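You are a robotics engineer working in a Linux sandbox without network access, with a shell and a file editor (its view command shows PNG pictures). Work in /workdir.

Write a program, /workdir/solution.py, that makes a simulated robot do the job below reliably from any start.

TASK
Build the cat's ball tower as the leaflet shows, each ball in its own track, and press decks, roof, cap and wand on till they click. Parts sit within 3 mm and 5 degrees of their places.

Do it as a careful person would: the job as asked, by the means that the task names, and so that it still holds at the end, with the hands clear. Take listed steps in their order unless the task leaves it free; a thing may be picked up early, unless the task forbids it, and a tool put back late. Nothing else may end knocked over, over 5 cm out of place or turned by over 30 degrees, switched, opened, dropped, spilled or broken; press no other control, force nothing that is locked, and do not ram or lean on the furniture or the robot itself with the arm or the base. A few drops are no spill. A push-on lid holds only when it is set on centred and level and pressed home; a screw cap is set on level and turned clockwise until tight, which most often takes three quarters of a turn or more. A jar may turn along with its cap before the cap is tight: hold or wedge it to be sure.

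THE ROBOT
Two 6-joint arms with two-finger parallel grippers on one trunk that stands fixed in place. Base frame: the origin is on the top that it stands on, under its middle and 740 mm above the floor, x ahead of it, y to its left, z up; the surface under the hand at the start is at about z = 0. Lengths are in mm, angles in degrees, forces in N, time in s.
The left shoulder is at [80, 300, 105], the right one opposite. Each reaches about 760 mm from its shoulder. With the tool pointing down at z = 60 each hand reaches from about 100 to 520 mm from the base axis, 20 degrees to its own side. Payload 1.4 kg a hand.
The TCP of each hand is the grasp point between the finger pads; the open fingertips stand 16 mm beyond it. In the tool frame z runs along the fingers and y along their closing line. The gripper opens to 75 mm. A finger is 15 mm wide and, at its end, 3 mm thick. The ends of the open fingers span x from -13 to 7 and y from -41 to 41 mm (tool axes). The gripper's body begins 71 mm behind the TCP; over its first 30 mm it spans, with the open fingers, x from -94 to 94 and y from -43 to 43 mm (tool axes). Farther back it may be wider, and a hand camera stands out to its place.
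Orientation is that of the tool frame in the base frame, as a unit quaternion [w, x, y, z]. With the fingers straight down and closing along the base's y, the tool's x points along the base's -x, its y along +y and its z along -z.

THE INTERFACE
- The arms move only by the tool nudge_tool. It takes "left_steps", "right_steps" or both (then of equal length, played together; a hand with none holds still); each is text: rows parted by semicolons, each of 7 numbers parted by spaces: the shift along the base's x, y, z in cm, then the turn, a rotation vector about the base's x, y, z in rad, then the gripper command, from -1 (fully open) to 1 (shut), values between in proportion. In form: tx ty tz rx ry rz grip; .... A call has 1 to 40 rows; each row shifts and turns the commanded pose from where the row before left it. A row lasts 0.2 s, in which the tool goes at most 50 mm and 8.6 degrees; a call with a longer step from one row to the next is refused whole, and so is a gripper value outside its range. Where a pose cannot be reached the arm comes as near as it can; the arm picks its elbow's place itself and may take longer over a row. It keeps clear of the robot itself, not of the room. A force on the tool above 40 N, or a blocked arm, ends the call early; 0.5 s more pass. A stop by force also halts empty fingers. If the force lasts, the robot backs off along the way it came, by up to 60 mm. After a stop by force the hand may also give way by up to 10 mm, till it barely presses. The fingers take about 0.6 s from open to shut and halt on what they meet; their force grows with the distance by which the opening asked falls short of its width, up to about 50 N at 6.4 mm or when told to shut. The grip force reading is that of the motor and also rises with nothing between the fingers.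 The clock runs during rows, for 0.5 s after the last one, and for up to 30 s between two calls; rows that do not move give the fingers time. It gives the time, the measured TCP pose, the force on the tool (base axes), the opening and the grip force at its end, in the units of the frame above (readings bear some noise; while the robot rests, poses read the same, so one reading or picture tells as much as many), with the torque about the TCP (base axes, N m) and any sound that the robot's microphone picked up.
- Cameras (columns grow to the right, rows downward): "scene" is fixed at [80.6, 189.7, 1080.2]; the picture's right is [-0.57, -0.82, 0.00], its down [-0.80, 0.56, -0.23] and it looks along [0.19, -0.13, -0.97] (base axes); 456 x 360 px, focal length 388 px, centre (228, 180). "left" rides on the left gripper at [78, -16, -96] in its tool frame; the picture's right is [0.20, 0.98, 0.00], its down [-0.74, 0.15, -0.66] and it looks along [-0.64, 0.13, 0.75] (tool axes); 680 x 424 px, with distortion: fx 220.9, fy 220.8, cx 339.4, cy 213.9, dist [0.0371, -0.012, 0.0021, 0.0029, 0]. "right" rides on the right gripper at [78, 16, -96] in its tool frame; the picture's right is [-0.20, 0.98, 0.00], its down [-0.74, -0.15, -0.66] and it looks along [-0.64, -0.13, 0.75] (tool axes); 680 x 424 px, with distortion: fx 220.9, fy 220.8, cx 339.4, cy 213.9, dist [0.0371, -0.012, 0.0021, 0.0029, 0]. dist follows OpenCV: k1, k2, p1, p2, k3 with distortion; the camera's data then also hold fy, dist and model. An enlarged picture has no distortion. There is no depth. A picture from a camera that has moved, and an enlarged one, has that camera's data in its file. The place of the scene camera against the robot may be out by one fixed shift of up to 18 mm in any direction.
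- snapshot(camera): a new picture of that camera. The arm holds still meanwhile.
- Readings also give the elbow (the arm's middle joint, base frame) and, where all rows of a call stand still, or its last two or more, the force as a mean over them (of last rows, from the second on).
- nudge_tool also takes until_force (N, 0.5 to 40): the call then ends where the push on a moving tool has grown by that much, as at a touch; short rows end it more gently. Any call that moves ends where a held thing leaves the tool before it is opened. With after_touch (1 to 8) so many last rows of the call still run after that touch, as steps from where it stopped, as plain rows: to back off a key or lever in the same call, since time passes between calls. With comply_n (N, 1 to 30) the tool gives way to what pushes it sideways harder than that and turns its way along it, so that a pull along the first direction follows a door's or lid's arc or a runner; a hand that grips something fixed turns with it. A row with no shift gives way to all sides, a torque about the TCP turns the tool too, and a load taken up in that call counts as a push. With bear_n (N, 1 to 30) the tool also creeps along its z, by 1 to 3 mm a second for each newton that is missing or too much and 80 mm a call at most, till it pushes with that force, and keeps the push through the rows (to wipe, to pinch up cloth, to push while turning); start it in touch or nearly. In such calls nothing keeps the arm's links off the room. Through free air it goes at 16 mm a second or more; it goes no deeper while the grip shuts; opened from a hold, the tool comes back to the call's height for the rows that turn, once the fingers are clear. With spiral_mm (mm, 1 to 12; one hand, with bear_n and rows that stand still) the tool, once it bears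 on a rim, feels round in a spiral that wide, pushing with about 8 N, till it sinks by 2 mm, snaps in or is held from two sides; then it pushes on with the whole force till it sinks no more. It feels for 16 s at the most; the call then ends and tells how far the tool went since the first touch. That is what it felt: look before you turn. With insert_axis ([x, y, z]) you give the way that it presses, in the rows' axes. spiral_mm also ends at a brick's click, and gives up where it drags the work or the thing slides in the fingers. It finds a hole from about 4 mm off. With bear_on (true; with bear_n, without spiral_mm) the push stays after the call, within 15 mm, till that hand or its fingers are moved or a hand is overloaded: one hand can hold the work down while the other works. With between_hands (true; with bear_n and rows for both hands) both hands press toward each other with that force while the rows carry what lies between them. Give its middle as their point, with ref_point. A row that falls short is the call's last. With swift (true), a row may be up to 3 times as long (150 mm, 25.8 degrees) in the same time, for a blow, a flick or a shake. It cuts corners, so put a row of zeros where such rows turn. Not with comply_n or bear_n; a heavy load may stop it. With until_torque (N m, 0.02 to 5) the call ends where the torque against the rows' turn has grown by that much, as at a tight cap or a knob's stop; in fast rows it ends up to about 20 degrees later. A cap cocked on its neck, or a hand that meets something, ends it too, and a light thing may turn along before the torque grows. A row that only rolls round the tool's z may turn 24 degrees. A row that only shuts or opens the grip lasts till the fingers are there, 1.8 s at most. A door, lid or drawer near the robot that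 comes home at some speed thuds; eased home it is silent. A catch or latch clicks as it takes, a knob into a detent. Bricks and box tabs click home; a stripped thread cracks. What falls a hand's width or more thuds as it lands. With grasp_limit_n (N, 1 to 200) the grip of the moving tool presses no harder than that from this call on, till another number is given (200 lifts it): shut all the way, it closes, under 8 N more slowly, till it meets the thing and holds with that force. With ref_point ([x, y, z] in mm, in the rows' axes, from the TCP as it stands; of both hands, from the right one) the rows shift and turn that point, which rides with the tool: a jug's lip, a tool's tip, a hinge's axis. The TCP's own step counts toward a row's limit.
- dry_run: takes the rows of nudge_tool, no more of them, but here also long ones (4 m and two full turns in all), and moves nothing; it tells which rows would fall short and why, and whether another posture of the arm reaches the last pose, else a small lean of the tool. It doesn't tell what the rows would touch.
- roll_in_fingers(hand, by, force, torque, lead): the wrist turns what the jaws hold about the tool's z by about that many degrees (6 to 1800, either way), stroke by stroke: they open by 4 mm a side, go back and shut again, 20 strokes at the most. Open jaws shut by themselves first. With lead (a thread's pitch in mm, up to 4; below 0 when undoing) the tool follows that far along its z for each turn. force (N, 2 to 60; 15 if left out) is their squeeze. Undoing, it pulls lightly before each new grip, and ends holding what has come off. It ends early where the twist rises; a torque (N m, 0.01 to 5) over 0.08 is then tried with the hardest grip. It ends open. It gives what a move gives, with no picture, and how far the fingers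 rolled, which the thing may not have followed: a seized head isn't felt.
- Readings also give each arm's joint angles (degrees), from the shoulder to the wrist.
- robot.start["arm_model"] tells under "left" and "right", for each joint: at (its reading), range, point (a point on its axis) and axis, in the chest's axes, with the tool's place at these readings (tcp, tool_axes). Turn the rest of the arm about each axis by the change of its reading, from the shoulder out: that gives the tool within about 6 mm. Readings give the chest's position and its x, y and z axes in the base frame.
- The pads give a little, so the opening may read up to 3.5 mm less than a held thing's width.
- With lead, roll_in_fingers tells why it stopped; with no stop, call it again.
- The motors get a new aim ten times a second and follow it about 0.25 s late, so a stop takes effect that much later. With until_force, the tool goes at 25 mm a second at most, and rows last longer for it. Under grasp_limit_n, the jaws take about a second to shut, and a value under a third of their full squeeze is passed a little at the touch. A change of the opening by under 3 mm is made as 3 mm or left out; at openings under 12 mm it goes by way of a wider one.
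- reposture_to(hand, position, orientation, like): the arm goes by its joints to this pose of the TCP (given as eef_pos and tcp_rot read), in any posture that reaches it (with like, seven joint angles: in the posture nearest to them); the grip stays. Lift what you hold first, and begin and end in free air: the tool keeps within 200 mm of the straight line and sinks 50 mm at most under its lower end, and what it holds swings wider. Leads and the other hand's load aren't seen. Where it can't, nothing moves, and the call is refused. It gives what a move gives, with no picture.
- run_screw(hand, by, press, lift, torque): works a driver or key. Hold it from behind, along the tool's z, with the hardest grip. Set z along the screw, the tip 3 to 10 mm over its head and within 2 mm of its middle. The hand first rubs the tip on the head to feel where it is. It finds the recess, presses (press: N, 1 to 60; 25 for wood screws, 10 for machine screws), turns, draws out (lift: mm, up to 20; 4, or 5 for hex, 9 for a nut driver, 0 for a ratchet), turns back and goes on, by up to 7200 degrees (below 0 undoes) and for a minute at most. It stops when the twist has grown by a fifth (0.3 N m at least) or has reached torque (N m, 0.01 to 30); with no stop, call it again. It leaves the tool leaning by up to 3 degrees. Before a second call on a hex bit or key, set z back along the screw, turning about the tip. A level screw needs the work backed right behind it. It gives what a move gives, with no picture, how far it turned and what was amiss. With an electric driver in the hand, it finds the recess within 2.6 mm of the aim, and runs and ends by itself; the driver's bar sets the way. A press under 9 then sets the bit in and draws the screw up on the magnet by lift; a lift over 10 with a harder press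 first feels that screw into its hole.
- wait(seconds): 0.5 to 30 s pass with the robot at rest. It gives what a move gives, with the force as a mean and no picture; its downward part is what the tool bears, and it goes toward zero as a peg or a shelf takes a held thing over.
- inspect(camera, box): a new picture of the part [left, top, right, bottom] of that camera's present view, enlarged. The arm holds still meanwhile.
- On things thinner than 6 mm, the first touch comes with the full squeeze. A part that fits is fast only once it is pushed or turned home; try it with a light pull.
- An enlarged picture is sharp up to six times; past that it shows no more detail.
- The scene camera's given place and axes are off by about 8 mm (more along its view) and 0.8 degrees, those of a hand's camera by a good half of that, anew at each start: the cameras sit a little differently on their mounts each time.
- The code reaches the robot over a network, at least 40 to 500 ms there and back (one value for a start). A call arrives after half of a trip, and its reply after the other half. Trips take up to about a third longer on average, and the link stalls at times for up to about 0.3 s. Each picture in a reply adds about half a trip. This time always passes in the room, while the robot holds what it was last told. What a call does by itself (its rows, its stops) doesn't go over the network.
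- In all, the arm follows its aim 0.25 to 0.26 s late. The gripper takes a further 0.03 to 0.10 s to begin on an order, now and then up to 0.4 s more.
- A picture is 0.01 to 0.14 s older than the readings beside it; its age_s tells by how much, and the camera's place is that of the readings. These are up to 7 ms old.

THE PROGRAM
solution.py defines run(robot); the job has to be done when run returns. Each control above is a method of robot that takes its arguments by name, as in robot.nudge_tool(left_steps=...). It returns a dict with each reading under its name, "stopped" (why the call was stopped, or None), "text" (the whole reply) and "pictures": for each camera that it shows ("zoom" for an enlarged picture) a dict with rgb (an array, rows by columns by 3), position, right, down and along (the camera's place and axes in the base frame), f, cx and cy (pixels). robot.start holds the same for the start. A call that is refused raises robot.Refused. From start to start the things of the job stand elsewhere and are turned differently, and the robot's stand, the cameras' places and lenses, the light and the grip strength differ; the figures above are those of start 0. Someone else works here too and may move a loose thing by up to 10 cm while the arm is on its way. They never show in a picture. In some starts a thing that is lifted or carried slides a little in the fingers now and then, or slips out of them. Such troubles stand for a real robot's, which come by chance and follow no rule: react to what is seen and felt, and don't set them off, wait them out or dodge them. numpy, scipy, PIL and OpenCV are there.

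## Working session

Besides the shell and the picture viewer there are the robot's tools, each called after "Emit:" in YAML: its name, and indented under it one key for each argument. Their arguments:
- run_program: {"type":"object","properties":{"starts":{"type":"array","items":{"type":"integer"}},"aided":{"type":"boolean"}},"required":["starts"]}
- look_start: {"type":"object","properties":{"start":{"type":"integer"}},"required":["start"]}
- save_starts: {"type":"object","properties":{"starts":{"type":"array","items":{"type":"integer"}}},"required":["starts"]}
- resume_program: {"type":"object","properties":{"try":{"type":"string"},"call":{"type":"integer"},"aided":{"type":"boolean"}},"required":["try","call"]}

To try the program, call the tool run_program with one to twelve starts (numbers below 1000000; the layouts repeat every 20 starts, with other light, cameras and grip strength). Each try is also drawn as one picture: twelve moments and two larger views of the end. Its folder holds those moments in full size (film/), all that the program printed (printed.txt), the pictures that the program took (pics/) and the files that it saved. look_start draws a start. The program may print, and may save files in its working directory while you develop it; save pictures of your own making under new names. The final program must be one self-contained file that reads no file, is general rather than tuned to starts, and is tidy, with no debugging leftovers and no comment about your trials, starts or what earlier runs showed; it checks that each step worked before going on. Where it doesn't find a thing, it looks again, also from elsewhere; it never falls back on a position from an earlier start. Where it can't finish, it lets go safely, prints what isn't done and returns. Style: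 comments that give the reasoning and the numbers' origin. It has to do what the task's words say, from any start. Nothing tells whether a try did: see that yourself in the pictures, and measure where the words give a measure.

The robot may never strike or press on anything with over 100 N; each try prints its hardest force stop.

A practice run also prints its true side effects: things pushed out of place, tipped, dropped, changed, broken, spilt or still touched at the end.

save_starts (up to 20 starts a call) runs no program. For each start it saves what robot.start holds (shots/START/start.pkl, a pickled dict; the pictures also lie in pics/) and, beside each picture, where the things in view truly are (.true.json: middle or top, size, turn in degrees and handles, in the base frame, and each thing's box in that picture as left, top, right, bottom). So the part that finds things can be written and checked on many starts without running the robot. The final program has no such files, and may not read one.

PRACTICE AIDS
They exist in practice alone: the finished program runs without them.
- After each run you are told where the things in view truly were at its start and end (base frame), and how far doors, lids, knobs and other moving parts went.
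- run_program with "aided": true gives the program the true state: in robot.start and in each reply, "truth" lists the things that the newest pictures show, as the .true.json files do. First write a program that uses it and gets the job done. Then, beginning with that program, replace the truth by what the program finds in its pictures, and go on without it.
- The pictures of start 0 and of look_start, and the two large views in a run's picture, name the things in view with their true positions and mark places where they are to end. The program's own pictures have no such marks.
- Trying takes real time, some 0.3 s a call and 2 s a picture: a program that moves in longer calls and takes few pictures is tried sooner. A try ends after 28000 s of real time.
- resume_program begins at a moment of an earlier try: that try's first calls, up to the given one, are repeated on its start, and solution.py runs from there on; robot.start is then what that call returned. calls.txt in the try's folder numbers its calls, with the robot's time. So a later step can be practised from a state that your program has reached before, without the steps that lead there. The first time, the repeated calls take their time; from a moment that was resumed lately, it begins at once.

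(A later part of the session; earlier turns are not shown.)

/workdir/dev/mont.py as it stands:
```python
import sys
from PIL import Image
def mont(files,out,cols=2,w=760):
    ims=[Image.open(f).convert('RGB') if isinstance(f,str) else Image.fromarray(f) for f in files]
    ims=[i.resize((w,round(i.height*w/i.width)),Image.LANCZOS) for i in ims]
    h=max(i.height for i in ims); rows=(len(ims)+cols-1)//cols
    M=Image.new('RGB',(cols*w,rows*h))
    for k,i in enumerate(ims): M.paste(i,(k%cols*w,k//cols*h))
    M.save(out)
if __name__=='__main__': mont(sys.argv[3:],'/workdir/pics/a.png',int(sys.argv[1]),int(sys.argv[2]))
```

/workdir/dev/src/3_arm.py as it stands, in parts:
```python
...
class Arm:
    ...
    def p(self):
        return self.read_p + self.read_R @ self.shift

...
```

```bash
cd /workdir && sed -n 290,540p dev/src/4_job.py; cat dev/src/9_dbg.py; cat dev/lib.py dev/exp6.py dev/build.py
```

```text
    # -- balls

    def lay_ball(self, arm, part):
        R = stance(arm.bearing(self.tower), arm.tilt)
        arm.hold.axis = UP @ R

        def over(height):
            return upright_at(arm, self.spot_in_tower(arm, part) + height * UP, R)
        self.travel(arm, *over(60))
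        self.see_tower(arm)
        arm.approach(*over(28))
        self.see_load(arm)
        arm.hold.axis = UP @ R
        self.see_tower(arm, 4)
        arm.approach(*over(12))
        arm.approach(*over(0))
        DBG.say('ball at', arm.carried.p - self.spot_in_tower(arm, part))  #DBG
        self.let_go(arm, part.width + 16)

    def in_track(self, arm, part):
        """Does this hand's camera show the ball lying in its track? It may have rolled along."""
        guess = self.tower_for(arm)
        view = arm.look(ring_points([[(part.track + 45, part.seat - 25), (part.track + 45, part.seat + 40)]], guess.p, UP))
        tower = self.fit_tower(view, guess, 12)
        for guess in spot(view, part, part.seat + tower.p[2]):
            fit = fit_part(view, part, guess, 5, 0, [(self.tower_solid, tower)])
            # A ball's size tells its distance only to some per cent, so the track's level is used for that.
            middle = view.on_plane(view.project(fit.p), tower.p[2] + part.seat + (tower.p - fit.p)[:2] @ tower.axis[:2])[0]
            off_track = length(((middle - tower.p) @ frame(tower.axis))[:2]) - part.track
            DBG.say('track', arm.side, part.name, off_track, length(middle - fit.p) / length(middle - view.eye), fit.share, tower.share, DBG.true(part), DBG.save(view, 'track', tower, len(self.built)))  #DBG
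            if min(fit.share, tower.share) > 0.4 and abs(off_track) < 7 and length(middle - fit.p) < 0.07 * length(middle - view.eye):
                return True
        return False

    # -- parts that fit

    def sight(self, arm, part, guess, slack, close=()):
        """One camera's measure of a part against the tower; the guess is in that arm's readings.

        Gives the part as seen, and its underside and axis in the tower's frame, counted from its seat.
        """
        room = 15 if part.is_wide else 35
        tower = self.tower_for(arm)
        view = arm.look(np.vstack([around(part, guess, room), around(part, tower.raised(part.seat - 40), room)]))
        tower = self.fit_tower(view, tower, 6, [(part.solid, guess)])
        fit = fit_part(view, part, guess, slack, 0.06, [(self.tower_solid, tower)], [guess, *close])
        tower = fit_edges(view, self.tower_solid, tower, others=[(part.solid, fit)])
        axes = frame(tower.axis)
        offset = Fit((fit.p - tower.p) @ axes - part.seat * UP, fit.axis @ axes, fit.share)
        DBG.say('   sight', arm.side, part.name, offset.p, np.degrees(swing(UP, offset.axis))[:2], fit.share, tower.share, 'surprise', fit.p - guess.p, DBG.true(part), DBG.true(FOOT), DBG.save(view, 'sight', guess, tower, len(self.built)))  #DBG
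        if tower.share < 0.45:
            self.lose_tower()
        arm.tower = tower
        return fit, offset

    def watch(self, arm, slack):
        """The other hand's sight of this hand's load."""
        watcher = self.other(arm)
        ours, theirs = self.tower_for(arm), self.tower_for(watcher)
        across = frame(theirs.axis) @ frame(ours.axis).T
        guess = Fit(theirs.p + across @ (arm.carried.p - ours.p), across @ arm.carried.axis)
        return self.sight(watcher, arm.load, guess, slack)[1]

    def gauge(self, arm, slack=6):
        """Where the carried part is against its seat.

        A wide part hides the tower from its own hand's camera, so the other hand watches it. Pot
        and cap are seen best by their own hand. Under the long wand that camera sees too little
        of the tower for more than left and right, which is just what the watcher judges worst.
        """
        part = arm.load
        if not arm.has_load():
            raise Trouble(f'the {part.name} slipped out')
        if part.is_wide:
            offset = self.watch(arm, slack)
        else:
            fit, offset = self.sight(arm, part, arm.carried, slack, arm.shifted_holds())
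            if offset.share > 0.45:
                arm.carried = fit
            if part is WAND and offset.share > 0.45:
                side = self.watch(arm, slack)
                across = heading(arm.bearing(self.tower) + 90)
                line = unit(self.tower + part.seat * UP - self.other(arm).eye)
                weights = np.outer(across, across), np.eye(3) - np.outer(line, line)
                if side.share > 0.45:
                    p, axis = (ours + np.linalg.solve(sum(weights) + 0.03 * np.eye(3), weights[1] @ (theirs - ours))
                               for ours, theirs in ((offset.p, side.p), (offset.axis, side.axis)))
                    offset = Fit(p, unit(axis), offset.share)
                    DBG.say('   fused', offset.p, np.degrees(swing(UP, offset.axis))[:2])  #DBG
        if offset.share < 0.45:
            raise Trouble(f'the {part.name} cannot be made out over the tower')
        axis = turn(swing(offset.axis, UP)) @ arm.carried.axis
        arm.tower = Fit(arm.carried.p - frame(axis) @ (offset.p + part.seat * UP), axis)
        return offset

    @staticmethod
    def corrected(arm, offset, wanted):
        """Pose of the hand that brings the load upright, from the gauged to the wanted offset."""
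        righting = turn(swing(offset.axis, UP))
        underside = arm.carried.p
        return underside + frame(arm.tower.axis) @ (wanted - offset.p) + righting @ (arm.p - underside), righting @ arm.R

    def line_up(self, arm, part):
        """Hovers the part over its mouth, so placed that a dip takes it through the middle."""
        tolerance = 1.2 if part.is_wide else 0.7
        for attempt in range(9):
            offset = self.gauge(arm, 6 if attempt else 15)
            gap = offset.p[2] - part.lead
            miss = length((offset.p + max(gap, 0) * arm.drift_of_dip())[:2])
            DBG.say('gauge', part.name, 'gap', gap, 'miss', miss, 'slant', slant(offset.axis))  #DBG
            if gap < HOVER + 4 and miss < tolerance * (1 + 0.2 * attempt) and slant(offset.axis) < 1.5 + 0.3 * attempt:
                return offset
            height = HOVER if attempt and miss < 8 else 14
            arm.approach(*self.corrected(arm, offset, (part.lead + height) * UP - height * arm.drift_of_dip()))
        raise Trouble(f'the {part.name} cannot be lined up')

    def clicked(self):
        return any(arm.clicked for arm in self.arms)

    def press(self, arm, forces):
        """Presses harder step by step, till there is a click or the robot stops the arm."""
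        rest, point = arm.q, arm.carried.raised(arm.load.hold).p
        try:
            for force in forces:
                if not self.clicked():
                    arm.bear_down(rest, point, force)
                    if arm.clicked: DBG.say('SNAP', arm.load.name, force, arm.force)  #DBG
        except Trouble:
            if not arm.has_load():
                raise
        arm.run(arm.ramp(arm.aim, arm.q - arm.sag, 15))

    def press_home(self, arm, part):
        """Push fits take up to about 25 N, and the arm's give and friction use up a quarter of what
        is asked. Without a click, a light pull tells whether the part holds."""
        self.press(arm, (16, 20, 24, 28, 32, 36, 40))
        if not self.clicked():
            down = arm.q
            arm.glide([arm.joints(arm.p + 12 * UP, arm.R, give=9)], 4)
            if self.gauge(arm).p[2] > 2:
                raise Trouble(f'the {part.name} did not click')
            arm.glide([down], 4)

    def take_deeper(self, arm):
        """Takes the wand anew, now that it stands in its hole. Only the soft fingertips keep it
        from swinging on the way, but through them the press would overload the wrist."""
        arm.load, wand = None, arm.carried
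        arm.set_fingers(75)
        for tilt in range(32, 61, 4):
            R = stance(arm.bearing(wand.p), tilt)
            p = wand.raised(WAND.hold).p - R @ DEEP
            if arm.reaches(p + 25 * UP, R) and arm.can_push(p, R, wand.p, 36):
                break
        arm.glide([arm.joints(p, R)], 12)
        for _ in range(4):
            self.see_tower(arm, 8)
            wand, offset = self.sight(arm, WAND, arm.tower.raised(WAND.seat), 4)
            if offset.share < PROOF or offset.p[2] > 6:
                raise Trouble('the wand does not stand in its hole')
            p = wand.raised(WAND.hold).p - R @ DEEP
            if length(arm.p - p) < 6 and abs((arm.p - p) @ R[:, 1]) < 1.5:
                break
            arm.approach(p, R)
        arm.set_fingers(0)
        arm.load, arm.carried = WAND, wand

    def set_on(self, arm, part):
        goal = self.spot_in_tower(arm, part)
        self.travel(arm, *upright_at(arm, goal + (part.lead + TRANSIT) * UP, stance(arm.bearing(goal), arm.tilt)))
        self.see_load(arm)
        if not part.is_wide:
            self.see_tower(arm)
        offset = self.line_up(arm, part)
        for each in self.arms:
            each.clicked = False
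        seated = self.corrected(arm, offset, ZERO)
        arm.dip(offset.p[2] - part.lead + 4)
        if part is WAND: self.gauge(arm)  #DBG
        arm.glide([arm.joints(*seated)], 4)
        offset = self.gauge(arm)
        if offset.p[2] > part.lead - 3 or length(offset.p[:2]) > 4:
            raise Trouble(f'the {part.name} caught on the rim')
        if offset.p[2] > 2 and part in (POT, WAND):
            self.press(arm, [8])
        if part is WAND and not self.clicked():
            self.take_deeper(arm)
        if part.clicks:
            self.press_home(arm, part)
        self.let_go(arm, 75 if part is WAND else min(part.width + 25, 75))

    def is_seated(self, arm, part):
        """The task allows 3 mm and 5 degrees."""
        _, offset = self.sight(arm, part, self.tower_for(arm).raised(part.seat), 4)
        return offset.share > PROOF and abs(offset.p[2]) < 2.5 and length(offset.p[:2]) < 3 and slant(offset.axis) < 5

    # -- the steps

    def is_done(self, part, cameras):
        return any((self.in_track if part.is_ball else self.is_seated)(arm, part) for arm in cameras)

    def attempt(self, part):
        arm = next((arm for arm in self.arms if arm.load), None)
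        if arm is None:
            self.search([part])
            if self.tower is None or part not in self.places:
                raise Trouble(f'the {part.name if self.tower is not None else FOOT.name} is nowhere to be seen')
            arm, arm.tilt = self.choose_arm(part)
        DBG.say('=====', part.name, arm.side, arm.tilt)  #DBG
        self.post(self.other(arm))
        if not arm.load:
            self.pick(arm, part, arm.tilt)
        (self.lay_ball if part.is_ball else self.set_on)(arm, part)
        if not self.is_done(part, [self.other(arm), arm]):
            raise Trouble(f'the {part.name} is not in its place')

    def recover(self):
        """Takes each hand up and out of whatever it was doing."""
        for arm in self.arms:
            if arm.load and not arm.has_load():
                arm.load = None
            if not arm.load and arm.grip > -1:
                arm.set_fingers(min(arm.width + 20, 75))
            arm.glide([arm.joints(arm.p + 45 * UP, arm.R, give=30)], 10)
            if not arm.load and arm.grip > -1:
                arm.set_fingers(75)

    def step(self, part):
        for _ in range(4):
            try:
                return self.attempt(part)
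            except Trouble as trouble:
                print(f'{part.name}: {trouble}')
                DBG.say('TROUBLE', trouble)  #DBG
                self.recover()
        raise Trouble(f'the {part.name} is not in its place')

    def run(self):
        for arm in self.arms:
            arm.measure_mount()
        self.search(STEPS[len(self.built) - 1:])
        for part in STEPS[len(self.built) - 1:]:
            DBG.mark(self)  #DBG
            self.step(part)
            self.built.append(part)
        for arm in self.arms:
            self.lookout(arm, 0)


def run(robot):
    Job(robot).run()
import pickle, os
np.set_printoptions(precision=1, suppress=True, linewidth=200)
class DBG:
    log=[]; n=0; f=None; on=True
    @staticmethod
    def say(*a):
        if DBG.f is None: DBG.f=open('log.txt','w')
        print(*[round(float(x),2) if isinstance(x,(float,np.floating)) else x for x in a],file=DBG.f,flush=True)
    @staticmethod
    def edges(view,px,good): view.marks=getattr(view,'marks',[])+[(px,good)]
    @staticmethod
    def save(view,tag,*data):
        if not DBG.on: return
        os.makedirs('v',exist_ok=True); DBG.n+=1
        im=np.ascontiguousarray(view.picture['rgb'][...,::-1]).copy()
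        for px,good in getattr(view,'marks',[])[1::2]:
            for q,g in zip(px,good): cv2.circle(im,tuple(int(v) for v in np.round(q)),1,(0,255,255) if g else (0,0,255),-1) if not g else im.__setitem__((int(round(q[1])),int(round(q[0]))),(0,255,255))
        cv2.putText(im,f'{DBG.n} {tag}',(5,15),0,.5,(255,255,255),3); cv2.putText(im,f'{DBG.n} {tag}',(5,15),0,.5,(0,0,0),1)
        cv2.imwrite(f'v/{DBG.n:03d}.jpg',im,[1,92])
        pic={k:v for k,v in view.picture.items() if k!='rgb'}; pic['png']=cv2.imencode('.jpg',view.picture['rgb'],[1,98,cv2.IMWRITE_JPEG_SAMPLING_FACTOR,cv2.IMWRITE_JPEG_SAMPLING_FACTOR_444])[1]
        pickle.dump((tag,pic,view.gains,view.eye,view.axes,[(d.p,d.axis) if isinstance(d,Fit) else d for d in data]),open(f'v/{DBG.n:03d}.pkl','wb'))
        return f'[v{DBG.n}]'
    @staticmethod
    def call(arm,rows,kw):
        r=arm.reading; h=arm.side
        extra=[l for l in r['text'].split('\n') if not any(l.startswith(k) for k in ('clock','left_','right_','chest','left joints allow','right joints allow'))]
        DBG.log.append(dict(side=h,t=r['clock'],aim_p=arm.aim_p.copy(),aim_R=arm.aim_R.copy(),p=arm.read_p,R=arm.read_R,q=arm.q,F=r[h+'_contact_force'],M=r[h+'_wrist_torque'],n=len(rows)))
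        DBG.say('     .',r['clock'],h[0],len(rows),arm.p,'e',arm.read_p-arm.aim_p,np.degrees(rotvec(arm.read_R@arm.aim_R.T)),'F',np.array(r[h+'_contact_force']),'w',arm.width,r['stopped'] or '',*extra)
    T={}
    @staticmethod
    def truth(reply):
        for t in reply.get('truth') or []:
            if t['name']!='track ball': DBG.T[t['name']]=t
        DBG.T['balls']=[t['centre'] for t in reply.get('truth') or [] if t['name']=='track ball']
    @staticmethod
    def true(part):
        if part.is_ball: return DBG.T.get('balls') or ''
        k={'foot':'ball tower foot','roof':'tower roof','cap':'vented cap','wand':'teaser wand'}.get(part.name,part.name); t=DBG.T.get(k)
        return f"TRUE {t['centre'][:2]} {t['foot_top_z'][0]} tilt {t['tilt']}" if t else ''
    @staticmethod
    def end(): pickle.dump(DBG.log,open('calls.pkl','wb'))
    calls=0
    @staticmethod
    def mark(job):
        allp=[FOOT]+STEPS
        st=dict(n=len(job.built),tower=job.tower,places={allp.index(k):(v.p,v.axis) for k,v in job.places.items()},
            arms=[{k:(getattr(a,k) if k!='tower' else a.tower and (a.tower.p,a.tower.axis)) for k in 'lean shift sag mount mount_known grip read_R read_p q width aim aim_p aim_R gains tower'.split()} for a in job.arms])
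        pickle.dump(st,open(f'state{len(job.built)}.pkl','wb')); DBG.say('MARK',len(job.built),'after call',DBG.calls)
    @staticmethod
    def restore(job,st):
        allp=[FOOT]+STEPS
        job.built=allp[:st['n']]; job.tower=st['tower']; job.places={allp[k]:Fit(*v) for k,v in st['places'].items()}
        for a,d in zip(job.arms,st['arms']):
            for k,v in d.items(): setattr(a,k,v if k!='tower' else v and Fit(*v))
class Counted:
    def __init__(s,r,start=None): s.r=r; s.Refused=r.Refused; s.start=start or r.start
    def __getattr__(s,k):
        f=getattr(s.r,k)
        def g(**kw):
            DBG.calls+=1; return f(**kw)
        return g
_run=run
def run(robot):
    import time,traceback; t0=time.time()
    try: _run(Counted(robot))
    except Exception: DBG.say(traceback.format_exc()); raise
    finally: DBG.end(); DBG.say('END real',time.time()-t0,'cpu',time.process_time())
import glob,pickle,sys,os
for f in sorted(glob.glob('/workdir/dev/src/*.py')): exec(compile(open(f).read(),f,'exec'))
DBG.say=staticmethod(lambda *a: print(*[round(float(x),2) if isinstance(x,(float,np.floating)) else x for x in a]))
def loadv(path):
    tag,pic,gains,eye,axes,data=pickle.load(open(path,'rb'))
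    pic['rgb']=cv2.imdecode(pic['png'],1); v=View(pic,gains); v.eye,v.axes=eye,axes; v.tag,v.data=tag,data
    return v
def start(n): return pickle.load(open(f'/workdir/shots/{n}/start.pkl','rb'))
def chain(side,n=0):
    s=start(n); return Chain(s['arm_model'][side],np.array(s['chest position']))
def show(v,name):
    im=np.ascontiguousarray(v.picture['rgb'][...,::-1]).copy()
    for px,good in getattr(v,'marks',[])[-4:]:
        for q,g in zip(px,good): cv2.circle(im,tuple(int(x) for x in np.round(q)),1,(0,255,255) if g else (0,0,255),-1)
    cv2.imwrite(name,im)
def run(robot):
    L=pickle.load(open('/workdir/runs/012_start1/calls.pkl','rb'))
    st=pickle.load(open('/workdir/shots/1/start.pkl','rb'))
    job=Job(Counted(robot,st))
    try:
        for arm,m in zip(job.arms,((-1.3,2.5,-3.8),(6.2,3.7,-3.3))):
            c=[c for c in L if c['side']==arm.side and c['t']<458][-1]
            arm.take(robot.start); arm.aim_p,arm.aim_R=c['aim_p'],c['aim_R']; arm.aim=arm.chain.solve(arm.aim_p,arm.aim_R,arm.q)
            arm.mount=np.array(m); arm.mount_known=True
        job.built=[FOOT]+STEPS[:-1]; job.tower=np.array([372.,-54,0]); job.places[WAND]=Fit(np.array([491.,-433,5]),UP)
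        for arm in job.arms: job.see_tower(arm)
        job.run()
    finally: DBG.end()
import sys,glob,re
mode=sys.argv[1] if len(sys.argv)>1 else 'dev'
files=sorted(glob.glob('/workdir/dev/src/[0-8]*.py'))
text='\n\n'.join(open(f).read().rstrip('\n')+'\n' for f in files)
if mode=='final': text=''.join(l for l in text.splitlines(True) if not l.rstrip().endswith('#DBG'))
else:
    text+='\n\n'+open('/workdir/dev/src/9_dbg.py').read()
    if mode!='dev': text+='\n\n'+open(mode).read()
open('/workdir/solution.py','w').write(text); compile(text,'solution.py','exec')
```

```bash
cd /workdir && sed -n 296,330p runs/017_start2/log.txt | cut -c1-260; echo; sed -n 318,342p runs/017_start8/log.txt | cut -c1-260
```

```text
     . 482.6 l 8 [260.2  70.6 336.1] e [ 0.6 -3.4  1.2] [-0.4 -0.3 -0.4] F [ 1.4 -1.3  2.3] w 75.0 
tower left [0.9 0.6 2. ] 0.12 0.87 TRUE [362.0, -56.0] 0.0 tilt 0 [v108]
     . 489.7 r 27 [ 531.6 -421.4  162.2] e [-0.2  0.5 -3.1] [ 0.3  0.6 -0.1] F [3.9 0.  1.7] w 74.5 
see right wand [ 509.5 -426.7    3.9] [-21.7  -4.8  -1.1] 0.31 0.96 TRUE [512.0, -426.0] 5.0 tilt 0 [v109]
grasp wand tilt 48 offset 0 room 71.28 117
     . 495.4 r 22 [ 508.8 -424.3  162.5] e [ 1.1  1.7 -5.4] [ 0.3  1.  -0. ] F [ 3.4 -0.7  1.7] w 74.5 
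see right wand [ 512. -427.    4.] [ 2.5 -0.3 -1. ] 1.14 0.98 TRUE [512.0, -426.0] 5.0 tilt 0 [v110]
     . 498.5 r 10 [ 509.2 -424.4  139.9] e [-1.3  2.  -1. ] [0.2 0.2 0. ] F [-0.3 -0.2  0.5] w 74.5 
see right wand [ 510.7 -426.2    4.3] [-1.3  0.8 -0.7] 1.2 0.93 TRUE [512.0, -426.0] 5.0 tilt 0 [v111]
     . 502.0 r 12 [ 507.4 -425.7  137.2] e [-1.3  1.2 -1.8] [ 0.2  0.2 -0. ] F [-0.2 -0.4  0.3] w 74.5 
see right wand [ 510.5 -425.9    5.1] [-0.2  0.3  0.1] 1.19 0.95 TRUE [512.0, -426.0] 5.0 tilt 0 [v112]
     . 503.7 r 2 [ 507.4 -425.8  137.1] e [-1.3  1.1 -1.8] [ 0.3  0.2 -0. ] F [-2.3 -0.2 -0.7] w 50.4 
     . 506.6 r 11 [ 506.7 -425.1  100.3] e [-1.8  1.1 -0.9] [ 0.3  0.4 -0. ] F [-0.3 -0.1 -0.1] w 50.4 
     . 507.9 r 2 [ 506.7 -425.2  100.4] e [-1.8  1.  -0.8] [ 0.3  0.4 -0. ] F [-0.4 -1.2  0.7] w 25.8 
     . 510.6 r 10 [ 508.2 -425.3  138.4] e [-0.3  1.1 -8.1] [0.4 0.7 0.1] F [ 1.5 -0.9 -0.7] w 25.8 
load wand [-0.5  1.2  0.5] [-0.3 -0.7  0.4] pad [-1.3  0.4  3.5] 0.94 TRUE [513.0, -428.0] 42.0 tilt 2 [v113]
     . 519.8 r 40 [410.  -99.6 349.8] e [ 6.8  5.7 -1.9] [ 0.5 -0.2  0.4] F [4.1 2.  4.3] w 25.8 
     . 522.5 r 10 [364.6 -57.4 349.2] e [ 1.1  1.3 -3.3] [-0.3  0.2  0.1] F [-0.8  0.2 -0.2] w 25.8 
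load wand [ 0.   0.2 -0. ] [-0.2  0.4  0.2] pad [-1.7  0.2  4. ] 0.93 TRUE [363.0, -53.0] 251.0 tilt 1 [v114]
tower right [0. 0. 0.] 0.27 0.0 TRUE [362.0, -56.0] 0.0 tilt 0 [v115]
TROUBLE the tower is not where it was
     . 526.0 l 10 [262.5  67.4 378.9] e [ 0.6 -2.8 -1.2] [-0.1  0.3 -0.3] F [ 1.   0.5 -0.7] w 75.0 
     . 528.7 r 10 [367.5 -55.5 391. ] e [ 1.1  1.3 -4.3] [-0.1  0.6  0. ] F [2.2 1.3 3.5] w 25.8 
===== wand right 48
     . 531.6 l 11 [257.8  73.8 334.1] e [-1.8 -0.9 -0.6] [ 0.1  0.1 -0.3] F [ 1.2 -1.3  2. ] w 75.0 
tower left [ 0.2  0.6 -0. ] 0.07 0.85 TRUE [362.0, -56.0] 0.0 tilt 0 [v116]
     . 535.0 r 9 [370.  -53.  346.6] e [ 0.4  1.3 -5.9] [-0.7  0.9  0.2] F [1.4 2.5 2.6] w 25.8 
load wand [-0.   0.1 -0. ] [-0.  0.  0.] pad [-1.8  0.3  4. ] 0.9 TRUE [368.0, -48.0] 248.0 tilt 1 [v117]
tower right [ 0.7 -0.2  1.9] 0.29 0.53 TRUE [362.0, -56.0] 0.0 tilt 0 [v118]
TROUBLE the tower is not where it was
     . 538.6 l 10 [259.9  70.8 376.4] e [ 0.4 -2.7 -1.2] [ 0.   0.3 -0.4] F [ 0.7  0.8 -0.4] w 75.0 
     . 541.3 r 10 [370.9 -53.  390.4] e [-0.9 -0.6 -2.4] [-0.2  0.4 -0.1] F [0.8 0.2 3.5] w 25.5 
===== wand right 48
     . 544.0 l 10 [258.7  74.9 333.5] e [-1.2  0.  -1.2] [ 0.2  0.2 -0.2] F [-1.1  0.2 -0.6] w 75.0 
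tower left [-0.2 -0.7 -0.4] 0.07 0.85 TRUE [362.0, -56.0] 0.0 tilt 0 [v119]

     . 583.2 r 24 [ 472.4 -346.3  157.7] e [-2.  -0.7 -5.5] [-0.1  1.2  0.1] F [-0.6  0.4 -0.6] w 74.9 
see right wand [ 480.6 -346.5    4.4] [ 3.9  0.4 -0.6] 0.79 1.0 TRUE [484.0, -346.0] 5.0 tilt 0 [v117]
     . 586.9 r 11 [ 477.2 -346.4  136.2] e [-1.1 -1.2  0.1] [ 0.2  0.1 -0.1] F [ 0.1 -1.  -0.1] w 74.9 
see right wand [ 479.7 -346.2    4.5] [-0.9  0.3 -0.5] 1.43 0.97 TRUE [484.0, -346.0] 5.0 tilt 0 [v118]
     . 589.0 r 2 [ 477.2 -346.3  136.6] e [-1.1 -1.1  0.1] [ 0.2  0.1 -0.1] F [ 1.3 -1.5  0.5] w 49.9 
     . 592.1 r 11 [ 475.1 -346.4   97.7] e [-2.1 -1.8 -1. ] [ 0.   0.2 -0.1] F [ 0.7 -0.2  0.9] w 49.9 
     . 593.6 r 2 [ 475.2 -346.3   97.7] e [-2.  -1.7 -1. ] [ 0.   0.2 -0.1] F [-0.2 -0.7  0.5] w 26.5 
     . 596.5 r 10 [ 476.7 -346.2  139.7] e [-0.3 -1.5 -3.9] [ 0.   0.3 -0. ] F [ 1.4 -1.6 -1. ] w 26.5 
load wand [-0.7  1.7  0.7] [-0.4 -0.4  0.6] pad [-3.9  0.6  3.2] 0.93 TRUE [484.0, -347.0] 47.0 tilt 2 [v119]
     . 606.1 r 40 [404.6  18.  349.3] e [-1.7 -2.3  4.4] [ 1.2 -0.4 -0.1] F [-3.3 -3.  -4.7] w 26.5 
     . 608.8 r 9 [375.1  56.4 349.8] e [ 0.5 -1.7  0.9] [ 0.1 -0.  -0.1] F [1.  0.7 0.6] w 26.5 
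load wand [-1.2  0.7  1.9] [-0.2 -1.9  0.3] pad [-3.3  0.7  2.6] 0.92 TRUE [378.0, 66.0] 252.0 tilt 2 [v120]
tower right [0. 0. 0.] 0.21 0.0 TRUE [379.0, 62.0] 0.0 tilt 0 [v121]
TROUBLE the tower is not where it was
     . 612.9 l 10 [254.6 160.8 381.3] e [ 1.3 -1.8 -0.8] [-0.3  0.6 -0.2] F [ 0.6  1.1 -0.7] w 74.9 
     . 615.9 r 10 [377.   57.9 388.3] e [ 2.7 -0.9 -7. ] [-0.6  1.  -0.1] F [-0.4 -0.6 -1.3] w 26.5 
===== wand right 56
     . 618.5 l 9 [246.4 166.9 336.4] e [-3.6  2.1 -0.3] [ 0.2 -0.1  0.1] F [-0.9 -0.8 -0.8] w 74.9 
tower left [ 0.9 -0.   0.1] 0.09 0.92 TRUE [379.0, 62.0] 0.0 tilt 0 [v122]
     . 622.9 r 11 [384.   65.7 342.2] e [-0.   0.5 -7. ] [-0.7  0.6  0.3] F [-0.5 -0.1 -2.2] w 26.5 
load wand [-0. -0.  0.] [ 0.  -0.1 -0. ] pad [-3.3  0.8  2.5] 0.94 TRUE [387.0, 76.0] 244.0 tilt 2 [v123]
tower right [0. 0. 0.] 0.0 0.0 TRUE [379.0, 62.0] 0.0 tilt 0 [v124]
TROUBLE the tower is not where it was
     . 627.1 l 10 [248.9 166.  380.3] e [ 0.3 -0.7 -1.7] [ 0.2  0.5 -0.2] F [2.6 0.5 0.7] w 74.9 
     . 630.0 r 10 [384.5  67.  380.9] e [ 1.4 -1.1 -6.8] [-0.6  0.9 -0. ] F [-0.2 -2.2 -3. ] w 26.5 
```

```bash
cd /workdir && sed -n 180,200p runs/017_start0/log.txt | cut -c1-260; echo; sed -n 214,232p runs/017_start8/log.txt | cut -c1-260; echo; sed -n 186,215p runs/017_start14/log.txt | cut -c1-260; echo;  sed -n 256,290p runs/017_start14/log.txt | cut -c1-260
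```

```text
track right yellow ball -0.46 0.01 0.98 0.83 [[306.0, 24.0, 24.0], [316.0, 14.0, 70.0], [326.0, 2.0, 116.0]] [v69]
MARK 6 after call 160
===== roof right 27
     . 331.2 l 25 [249.1  76.5 266.6] e [-0.6 -0.7  0.9] [ 0.4  0.3 -0. ] F [-0.1 -1.2  2.1] w 75.0 
tower left [5.7 3.3 5. ] 0.78 0.83 TRUE [364.0, -41.0] 0.0 tilt 0 [v70]
     . 339.9 r 32 [ 305.6 -389.6  120.6] e [-0.4  0.2  3.5] [-0.8 -0.7  0.4] F [-0.5 -0.2  0.3] w 74.6 
see right roof [ 295.9 -390.6    0.4] [-8.4 -1.3 -3.6] 0.5 0.83 TRUE [302.0, -389.0] 4.0 tilt 0 [v71]
grasp roof tilt 27 offset 0 room 47.35 0
     . 343.9 r 10 [ 294.1 -386.   110.3] e [-0.6  2.9  1.7] [ 0.1 -0.   0.3] F [-0.1  0.4  0. ] w 74.6 
see right roof [ 296.6 -389.9    4. ] [0. 0. 0.] 0.0 0.0 TRUE [369.0, -354.0] 4.0 tilt 0 [v72]
TROUBLE the roof is not where it was
     . 347.4 l 10 [251.5  73.3 303.7] e [ 1.6 -2.4 -1.2] [ 0.2  0.4 -0.1] F [ 0.  -0.4 -1.6] w 75.0 
     . 350.2 r 10 [ 295.3 -385.1  155.1] e [ 0.1  1.1 -2.7] [0.2 0.5 0.3] F [-0.4 -0.2 -1.1] w 74.6 
     . 355.1 l 20 [262.9 225.  163.3] e [ 0.1 -1.4 -0.4] [-0.3  0.5 -0.3] F [-0.6  1.8 -0.1] w 75.0 
     . 358.6 r 10 [ 273.6 -337.   165.4] e [ 0.5  0.4 -1.7] [ 0.  -0.  -0.1] F [-0.7 -0.1 -1.4] w 74.6 
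scan right roof [ 364.3 -348.3    4. ] 0.98 -> [ 364.6 -348.5    3.2] 0.47 0.89 TRUE [369.0, -354.0] 4.0 tilt 0 [v75]
===== roof right 27
     . 364.6 l 19 [251.3  77.7 266.6] e [-1.3  1.   0.8] [0.1 0.3 0.1] F [ 0.2 -0.1  1.4] w 75.0 
tower left [-1.2 -1.8  0.3] 0.18 0.83 TRUE [364.0, -41.0] 0.0 tilt 0 [v76]
     . 369.3 r 13 [ 367.2 -350.1  117.2] e [ 0.6 -0.4  0.1] [-0.2  0.2 -0.3] F [ 1.2  0.7 -0.2] w 74.6 
see right roof [ 364.5 -353.1    4.1] [-0.4 -3.3  0.1] 0.12 0.8 TRUE [369.0, -354.0] 4.0 tilt 0 [v77]

     . 389.4 r 9 [379.8  60.9 239.5] e [ 1.6 -1.2  3.6] [ 0.6 -0.2 -0.2] F [2.2 1.4 3.5] w 74.9 
   sight left roof [-0.8  0.5  0.8] [-0.1 -0.3] 0.97 0.82 surprise [-0.9  0.5  1. ] TRUE [379.0, 62.0] 140.0 tilt 0 TRUE [379.0, 62.0] 0.0 tilt 0 [v79]
MARK 7 after call 188
===== catnip pot right 39
     . 393.3 l 8 [248.6 161.9 295.1] e [-1.4 -1.9 -0.8] [ 0.1  0.1 -0.5] F [ 0.  -1.6 -0.3] w 74.9 
tower left [ 0.9  2.4 -1.9] 0.12 0.88 TRUE [379.0, 62.0] 0.0 tilt 0 [v80]
     . 400.3 r 24 [ 278.3 -138.7  118.9] e [-2.1 -0.6  1.5] [ 0.2 -0.4  0.5] F [-1.2  0.7 -0.3] w 74.9 
see right catnip pot [ 304.2 -157.8   11.4] [ 27.4 -16.5   7.4] 5.96 0.38 TRUE [296.0, -231.0] 4.0 tilt 0 [v81]
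TROUBLE the catnip pot is not where it was
     . 403.8 l 10 [250.5 160.6 339.2] e [-0.3 -1.1 -1.5] [-0.   0.6 -0.4] F [-0.2  0.5 -1.2] w 74.9 
     . 406.7 r 10 [ 281.  -136.   165.2] e [-0.6 -0.3 -1.1] [ 0.1  0.2 -0. ] F [-0.4 -1.  -1.1] w 74.9 
     . 411.3 l 18 [263.6 228.6 165.6] e [-0.4  1.8  0.1] [ 1.  -0.   0.2] F [-0.2 -1.1  1. ] w 74.9 
scan left catnip pot [530.9 607.2   4. ] 0.79 -> [531.  603.2   2.1] 8.37 0.34 TRUE [296.0, -231.0] 4.0 tilt 0 [v83]
scan left catnip pot [308.5 -65.1   4. ] 0.46 -> [311.3 -76.   -2.8] 4.04 0.37 TRUE [296.0, -231.0] 4.0 tilt 0 [v84]
     . 417.6 r 18 [ 275.5 -338.6  168.9] e [-0.3 -0.6  1.6] [-0.2  0.  -0.2] F [-0.2  0.9  0.1] w 74.9 
scan right catnip pot [ 292.6 -231.3    4. ] 0.93 -> [ 293.8 -230.4    2.6] 0.16 0.88 TRUE [296.0, -231.0] 4.0 tilt 0 [v86]
===== catnip pot right 39
     . 422.9 l 16 [247.6 168.8 295.3] e [-3.1  3.9 -0.5] [0.6 0.4 0.3] F [-0.5  0.8 -1.1] w 74.9 
tower left [-1.8 -2.7  0.2] 0.07 0.87 TRUE [379.0, 62.0] 0.0 tilt 0 [v87]

tower left [ 1.5 -0.  -0.5] 0.6 0.79 TRUE [380.0, -150.0] 0.0 tilt 0 [v72]
     . 296.8 r 31 [ 303.1 -454.7  117.7] e [-1.1  0.4  2.4] [-0.4 -0.1  0.3] F [-1.7  1.4 -0.8] w 75.1 
see right roof [ 298.8 -459.2    1.3] [-3.9 -4.4 -2.7] 1.2 0.93 TRUE [302.0, -454.0] 4.0 tilt 0 [v73]
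grasp roof tilt 23 offset 0 room 49.95 10
     . 299.3 r 8 [ 294.6 -452.3  105.7] e [-2.4  3.  -1.4] [0.5 0.7 0.4] F [-0.5  0.4 -0.5] w 75.1 
see right roof [ 298.2 -457.4    5.2] [-0.  -0.6  1.2] 0.05 0.91 TRUE [302.0, -454.0] 4.0 tilt 0 [v74]
     . 302.4 r 11 [ 296.9 -454.9   80. ] e [-0.3  1.  -0. ] [ 0.2  0.2 -0.3] F [ 0.2 -0.6  0.6] w 75.1 
see right roof [ 298.6 -456.7    4. ] [ 0.3  0.6 -0. ] 0.09 0.95 TRUE [302.0, -454.0] 4.0 tilt 0 [v75]
     . 305.4 r 11 [ 295.4 -454.2   40.6] e [-1.   1.5 -0.9] [ 0.6  0.4 -0.3] F [ 0.4 -1.3  0.3] w 75.1 
     . 306.6 r 2 [ 295.3 -454.3   40.7] e [-1.1  1.4 -0.8] [ 0.6  0.4 -0.3] F [ 0.5 -1.7  0.7] w 51.0 
     . 308.9 r 10 [ 295.9 -455.3   85.6] e [-0.4  0.3 -0.8] [ 0.3 -0.  -0.4] F [ 0.1 -0.2 -1.9] w 0.0 stopped in row 10 (right hand): the held thing left the tool; the commanded pose is now the measured one stopped in row 10 (right hand): the held thing left t
TROUBLE the right arm stopped short (stopped in row 10 (right hand): the held thing left the tool; the commanded pose is now the measured one)
     . 311.6 l 10 [282.  -24.9 302.2] e [ 0.2  0.6 -3.7] [0.4 0.5 0. ] F [-0.1  1.2 -2.9] w 75.1 
     . 312.8 r 2 [ 295.9 -455.1   85.3] e [ 0.   0.2 -0.3] [ 0. -0.  0.] F [-0.7 -0.2 -0.6] w 20.0 
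     . 315.4 r 10 [ 296.7 -455.6  128.5] e [-0.   0.8 -2.5] [ 0.5  0.3 -0.3] F [ 0.8 -0.7 -0.9] w 20.0 
     . 316.8 r 2 [ 296.7 -454.8  128.7] e [-0.   1.6 -2.3] [ 0.5  0.3 -0.2] F [-0.8  1.3 -1. ] w 75.1 
     . 321.8 l 22 [263.1 227.1 161.7] e [-0.9  0.5 -2.8] [0.4 0.7 0.3] F [-0.8 -1.2 -0.3] w 75.1 
     . 325.4 r 14 [ 275.3 -338.2  165.2] e [ 2.1 -0.2  0.1] [ 0.1 -0.5 -0.4] F [-0.9 -0.7  0. ] w 75.1 
scan right roof [ 298.9 -451.2    4. ] 0.9 -> [ 300.1 -452.7    1.5] 0.52 0.84 TRUE [304.0, -455.0] 4.0 tilt 0 [v78]
===== roof right 23
     . 330.6 l 21 [281.1 -22.5 260.3] e [ 0.1  3.2 -5. ] [0.9 1.  0.6] F [ 0.9 -0.4  1.1] w 75.1 
tower left [-0.7  0.5 -0.3] 0.14 0.78 TRUE [380.0, -150.0] 0.0 tilt 0 [v79]
     . 334.9 r 14 [ 301.4 -455.5  114.4] e [-0.3 -0.1 -1. ] [-0.2  0.4  0.2] F [ 1.1 -0.2  0.2] w 75.1 
see right roof [ 300.2 -458.4    4.6] [-0.7 -4.5  0.6] 0.45 0.92 TRUE [304.0, -455.0] 4.0 tilt 0 [v80]
grasp roof tilt 23 offset 0 room 49.99 14
     . 337.5 r 8 [ 297.9 -453.9  104.7] e [-0.3  3.3 -2.5] [0.6 0.5 0.6] F [ 0.5 -0.3 -0.4] w 75.1 
see right roof [ 300.1 -458.2    4.9] [ 0.1 -0.7  0.9] 0.07 0.92 TRUE [304.0, -455.0] 4.0 tilt 0 [v81]
     . 340.5 r 11 [ 298.9 -458.1   79.6] e [ 0.4 -0.1 -0.5] [ 0.2  0.2 -0.2] F [-0.3 -1.2  0.2] w 75.1 
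see right roof [ 300.7 -457.6    3.9] [ 0.5  0.7 -0.1] 0.16 0.95 TRUE [304.0, -455.0] 4.0 tilt 0 [v82]
     . 343.6 r 11 [ 297.9 -455.6   41.9] e [-0.2  0.3  0. ] [ 0.4  0.  -0. ] F [-0.4 -0.4  0.2] w 75.1 

     . 414.8 r 36 [ 371.4 -147.   260.9] e [ 1.2 -1.6 -0.4] [-0.1  0.1 -0.6] F [-0.5 -0.1 -0.6] w 40.0 
load catnip pot [ 0.2 -0.1 -0.2] [ 0.1  0.1 -0. ] pad [-1.9  0.5  8.2] 0.96 TRUE [379.0, -150.0] 213.0 tilt 1 [v95]
tower right [-0.6  1.7  4.1] 1.09 0.93 TRUE [380.0, -150.0] 0.0 tilt 0 [v96]
   sight right catnip pot [ 1.9  0.  55.8] [-1.3 -0.8] 0.92 0.92 surprise [-0.2  0.  -0. ] TRUE [379.0, -150.0] 213.0 tilt 1 TRUE [380.0, -150.0] 0.0 tilt 0 [v97]
gauge catnip pot gap 32.79 miss 17.7 slant 1.56
     . 419.3 r 11 [ 365.3 -151.2  238.5] e [-0.2  0.5 -1.7] [ 0.   0.7 -0.1] F [1.2 1.2 1.8] w 40.0 
   sight right catnip pot [-5.8 -2.1 37.1] [0.2 0.2] 0.95 0.92 surprise [ 0.1  0.  -0.1] TRUE [372.0, -153.0] 195.0 tilt 0 TRUE [380.0, -150.0] 0.0 tilt 0 [v98]
gauge catnip pot gap 14.11 miss 0.69 slant 0.28
     . 423.1 r 11 [ 368.2 -151.   230.4] e [-1.2 -0.7 -0.7] [ 0.1  0.4 -0.3] F [-0.1 -0.5 -0.1] w 40.0 
   sight right catnip pot [-1.5 -3.  29.1] [ 0.1 -0.1] 0.97 0.93 surprise [-0.  -0.  -0.1] TRUE [376.0, -154.0] 187.0 tilt 0 TRUE [380.0, -150.0] 0.0 tilt 0 [v99]
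gauge catnip pot gap 6.08 miss 2.0 slant 0.19
     . 426.9 r 12 [ 367.6 -148.7  230.1] e [-1.5 -0.3 -0.1] [ 0.2  0.2 -0.3] F [-0.1 -0.5 -0.3] w 40.0 
   sight right catnip pot [-2.  -1.1 28.7] [-0.  -0.4] 0.95 0.93 surprise [-0.1 -0.  -0. ] TRUE [376.0, -152.0] 186.0 tilt 0 TRUE [380.0, -150.0] 0.0 tilt 0 [v100]
gauge catnip pot gap 5.66 miss 0.09 slant 0.39
     . 429.3 r 5 [ 369.9 -147.7  223.1] e [-4.  -1.8  7.4] [ 0.8 -1.1 -0.4] F [-2.9 -1.4  0.4] w 40.0 
     . 432.3 r 12 [ 375.2 -145.6  219.6] e [ 3.3  1.5 18.1] [ 1.7 -3.3 -0.2] F [-1.9  0.   3.9] w 39.7 
   sight right catnip pot [-1.1 -1.3 20.1] [-5.4  8.1] 0.99 0.93 surprise [-9.3 -5.1  1. ] TRUE [381.0, -149.0] 173.0 tilt 9 TRUE [380.0, -150.0] 0.0 tilt 0 [v101]
TROUBLE the catnip pot caught on the rim
     . 435.7 l 10 [282.4 -26.1 327.1] e [-0.5  1.  -1.9] [-0.   0.4 -0. ] F [-2.3  3.  -5.6] w 75.1 
     . 438.3 r 10 [ 376.4 -145.2  263.7] e [-0.2  0.1 -1.1] [-0.1  0.1 -0.2] F [-1.5 -1.7 -2.1] w 39.7 
===== catnip pot right 27
     . 441.1 l 11 [280.5 -24.3 287.8] e [-0.6  0.6 -5.5] [1.1 0.9 0.4] F [ 0.8 -0.6  1.9] w 75.1 
tower left [-3.6 -3.2 -0.1] 0.1 0.82 TRUE [376.0, -153.0] 0.0 tilt 0 [v102]
     . 444.6 r 10 [ 369.9 -147.8  254.7] e [-1.1  0.4 -3.6] [-0.5  0.8 -0.2] F [0.4 0.8 0.1] w 39.7 
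load catnip pot [-1.5 -0.3  1.4] [ 0.2 -1.9 -0.1] pad [-1.4  0.5  7.7] 0.93 TRUE [377.0, -149.0] 210.0 tilt 1 [v103]
tower right [-1.9 -4.4  2.7] 0.12 0.95 TRUE [376.0, -153.0] 0.0 tilt 0 [v104]
   sight right catnip pot [ 3.5  4.7 52.8] [-0.2 -0.6] 0.95 0.97 surprise [-0.3 -0.  -0.1] TRUE [377.0, -149.0] 210.0 tilt 1 TRUE [376.0, -153.0] 0.0 tilt 0 [v105]
gauge catnip pot gap 29.81 miss 20.0 slant 0.64
     . 448.8 r 11 [ 361.3 -155.7  235.5] e [-0.7 -0.2 -1.9] [ 0.   0.6 -0.1] F [ 0.8 -0.3  1.4] w 39.4 
   sight right catnip pot [-5.2 -5.2 34. ] [-0.4 -0.8] 0.97 0.93 surprise [ 0.1 -0.7 -2. ] TRUE [368.0, -159.0] 191.0 tilt 2 TRUE [376.0, -153.0] 0.0 tilt 0 [v106]
gauge catnip pot gap 11.0 miss 3.16 slant 0.94
     . 452.3 r 11 [ 365.  -151.6  230.2] e [-1.  -0.1 -1. ] [ 0.1  0.5 -0. ] F [ 0.5 -1.2  1. ] w 39.4 
   sight right catnip pot [-1.9 -0.9 28.6] [ 0.1 -0.1] 0.93 0.95 surprise [0.1 0.1 0.1] TRUE [372.0, -155.0] 186.0 tilt 1 TRUE [376.0, -153.0] 0.0 tilt 0 [v107]
gauge catnip pot gap 5.56 miss 0.28 slant 0.17
     . 454.6 r 5 [ 367.  -150.5  223.3] e [-4.1 -1.4  6.5] [ 0.7 -0.9 -0. ] F [-2.7 -2.2  0.5] w 39.4 
```

```bash
cd /workdir && cat > dev/bias.py <<'E'
import re,sys,glob,numpy as np,collections
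np.set_printoptions(precision=2,suppress=True,linewidth=200)
seat={'wide deck':48,'narrow deck':94,'roof':140,'catnip pot':157,'cap':198,'wand':209.5}
D=collections.defaultdict(list)
for r in sys.argv[1:]:
  for f in sorted(glob.glob(f'runs/{r}_start*/log.txt')):
    carrier=None
    for l in open(f):
        m=re.match(r'===== (.*) (left|right) (\d+)',l)
        if m: carrier=m[2]; tilt=int(m[3])
        m=re.match(r'\s+sight (left|right) (.*?) \[(.*?)\] \[(.*?)\] (\S+) (\S+) surprise \[.*?\] TRUE \[(.*?)\] (\S+) tilt (\d+) TRUE \[(.*?)\]',l)
        if not m: continue
        side,name=m[1],m[2]; p=np.array(m[3].split(),float); t=np.array(m[7].split(','),float); z=float(m[8]); T=np.array(m[10].split(','),float)
        if int(m[9])>1 or p[2]<4 or p[2]>45: continue
        e=p-np.r_[t-T,z-seat[name]]
        b=T-np.array([60,300 if side=='left' else -300]); b/=np.linalg.norm(b)
        D[name,'own' if side==carrier else 'watch',f.split('/')[1],tilt].append([e[:2]@b,e[:2]@[-b[1],b[0]],e[2],float(m[5]),float(m[6])])
for k in sorted(D): print(k,len(D[k]),np.mean(D[k],0))
E
python3 dev/bias.py 016 017
```

```text
('cap', 'own', '017_start0', 31) 5 [-0.46  0.05  0.28  0.87  0.92]
('cap', 'own', '017_start14', 31) 3 [ 1.19  0.18 -0.23  0.91  0.94]
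('cap', 'own', '017_start17', 31) 4 [ 0.94 -0.36 -0.15  0.85  0.89]
('cap', 'own', '017_start2', 35) 3 [ 2.31 -0.32 -0.17  0.91  0.92]
('cap', 'own', '017_start3', 31) 3 [ 0.58 -0.23  0.23  0.85  0.9 ]
('cap', 'own', '017_start8', 39) 4 [ 1.61 -0.31 -0.18  0.9   0.9 ]
('catnip pot', 'own', '017_start0', 31) 2 [ 2.07 -0.58 -0.85  0.92  0.91]
('catnip pot', 'own', '017_start14', 27) 4 [ 2.41 -0.05 -0.62  0.95  0.93]
('catnip pot', 'own', '017_start17', 31) 5 [ 1.82 -0.26 -0.78  0.91  0.89]
('catnip pot', 'own', '017_start2', 31) 2 [ 1.73 -0.24 -0.2   0.92  0.89]
('catnip pot', 'own', '017_start3', 31) 2 [ 1.92 -0.2  -0.55  0.91  0.89]
('catnip pot', 'own', '017_start8', 39) 4 [ 2.48 -0.25 -0.55  0.94  0.91]
('narrow deck', 'watch', '017_start0', 19) 4 [ 1.43 -0.84  1.1   0.78  0.8 ]
('narrow deck', 'watch', '017_start14', 15) 3 [ 1.47 -0.23  1.03  0.77  0.81]
('narrow deck', 'watch', '017_start17', 15) 4 [ 1.92 -0.11  1.12  0.7   0.74]
('narrow deck', 'watch', '017_start2', 19) 3 [ 1.78 -0.02  1.03  0.77  0.76]
('narrow deck', 'watch', '017_start3', 15) 2 [ 1.51 -0.34  0.75  0.69  0.71]
('narrow deck', 'watch', '017_start8', 27) 3 [1.2  0.06 1.43 0.8  0.82]
('roof', 'watch', '017_start0', 27) 3 [-0.2  -0.63  1.    0.79  0.81]
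('roof', 'watch', '017_start14', 23) 2 [-0.46 -0.04  0.85  0.75  0.81]
('roof', 'watch', '017_start17', 23) 3 [ 0.24 -0.12  0.73  0.77  0.75]
('roof', 'watch', '017_start2', 27) 3 [-0.61 -0.05  1.23  0.77  0.77]
('roof', 'watch', '017_start3', 23) 2 [-0.28 -0.06  0.4   0.76  0.77]
('roof', 'watch', '017_start8', 35) 4 [-1.4  -0.01  1.05  0.82  0.84]
('wand', 'own', '016_start1', 48) 4 [-0.62  0.27 -0.88  0.9   0.93]
('wand', 'own', '017_start0', 48) 3 [-0.19 -0.28 -0.63  0.92  0.93]
('wand', 'own', '017_start14', 44) 4 [ 0.01  0.19 -0.45  0.96  0.95]
('wand', 'own', '017_start17', 48) 5 [ 0.41 -0.49 -0.7   0.96  0.93]
('wand', 'own', '017_start2', 48) 1 [-2.54 -4.89 -2.3   0.97  0.  ]
('wand', 'own', '017_start3', 48) 3 [-1.3   0.49 -0.37  0.96  0.92]
('wand', 'watch', '016_start1', 48) 4 [ 0.9   0.27 -1.25  0.79  0.86]
('wand', 'watch', '017_start0', 48) 3 [ 1.26 -1.04  0.1   0.8   0.89]
('wand', 'watch', '017_start14', 44) 3 [ 1.4  -0.49 -0.23  0.79  0.88]
('wand', 'watch', '017_start17', 48) 5 [0.17 0.37 0.94 0.79 0.83]
('wand', 'watch', '017_start3', 48) 3 [ 1.99 -1.52  0.4   0.77  0.86]
('wide deck', 'watch', '017_start0', 15) 3 [ 1.19 -0.4   2.4   0.82  0.89]
('wide deck', 'watch', '017_start14', 31) 3 [1.11 0.25 1.83 0.83 0.87]
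('wide deck', 'watch', '017_start17', 23) 4 [ 1.21 -0.06  1.48  0.82  0.85]
('wide deck', 'watch', '017_start2', 19) 3 [1.24 0.63 1.73 0.82 0.86]
('wide deck', 'watch', '017_start3', 19) 3 [ 1.37 -0.12  1.87  0.82  0.86]
('wide deck', 'watch', '017_start8', 15) 4 [1.23 0.42 1.8  0.8  0.84]
```

```bash
cd /workdir && python3 dev/mont.py 3 520 runs/017_start2/v/115.jpg runs/017_start2/v/118.jpg runs/017_start14/v/100.jpg runs/017_start14/v/101.jpg $(grep -h "sight right wand" runs/017_start3/log.txt | head -3 | tail -1 | sed 's/.*\[v\([0-9]*\)\].*/runs\/017_start3\/v\/\1.jpg/') $(grep -h "sight left wand" runs/017_start3/log.txt | head -3 | tail -1 | sed 's/.*\[v\([0-9]*\)\].*/runs\/017_start3\/v\/\1.jpg/'); grep -h "===== wand" runs/017*/log.txt
```

```text
===== wand right 48
===== wand right 44
===== wand right 48
===== wand right 48
===== wand right 48
===== wand right 48
===== wand right 48
===== wand right 48
===== wand right 56
===== wand right 56
===== wand right 56
===== wand right 56
```

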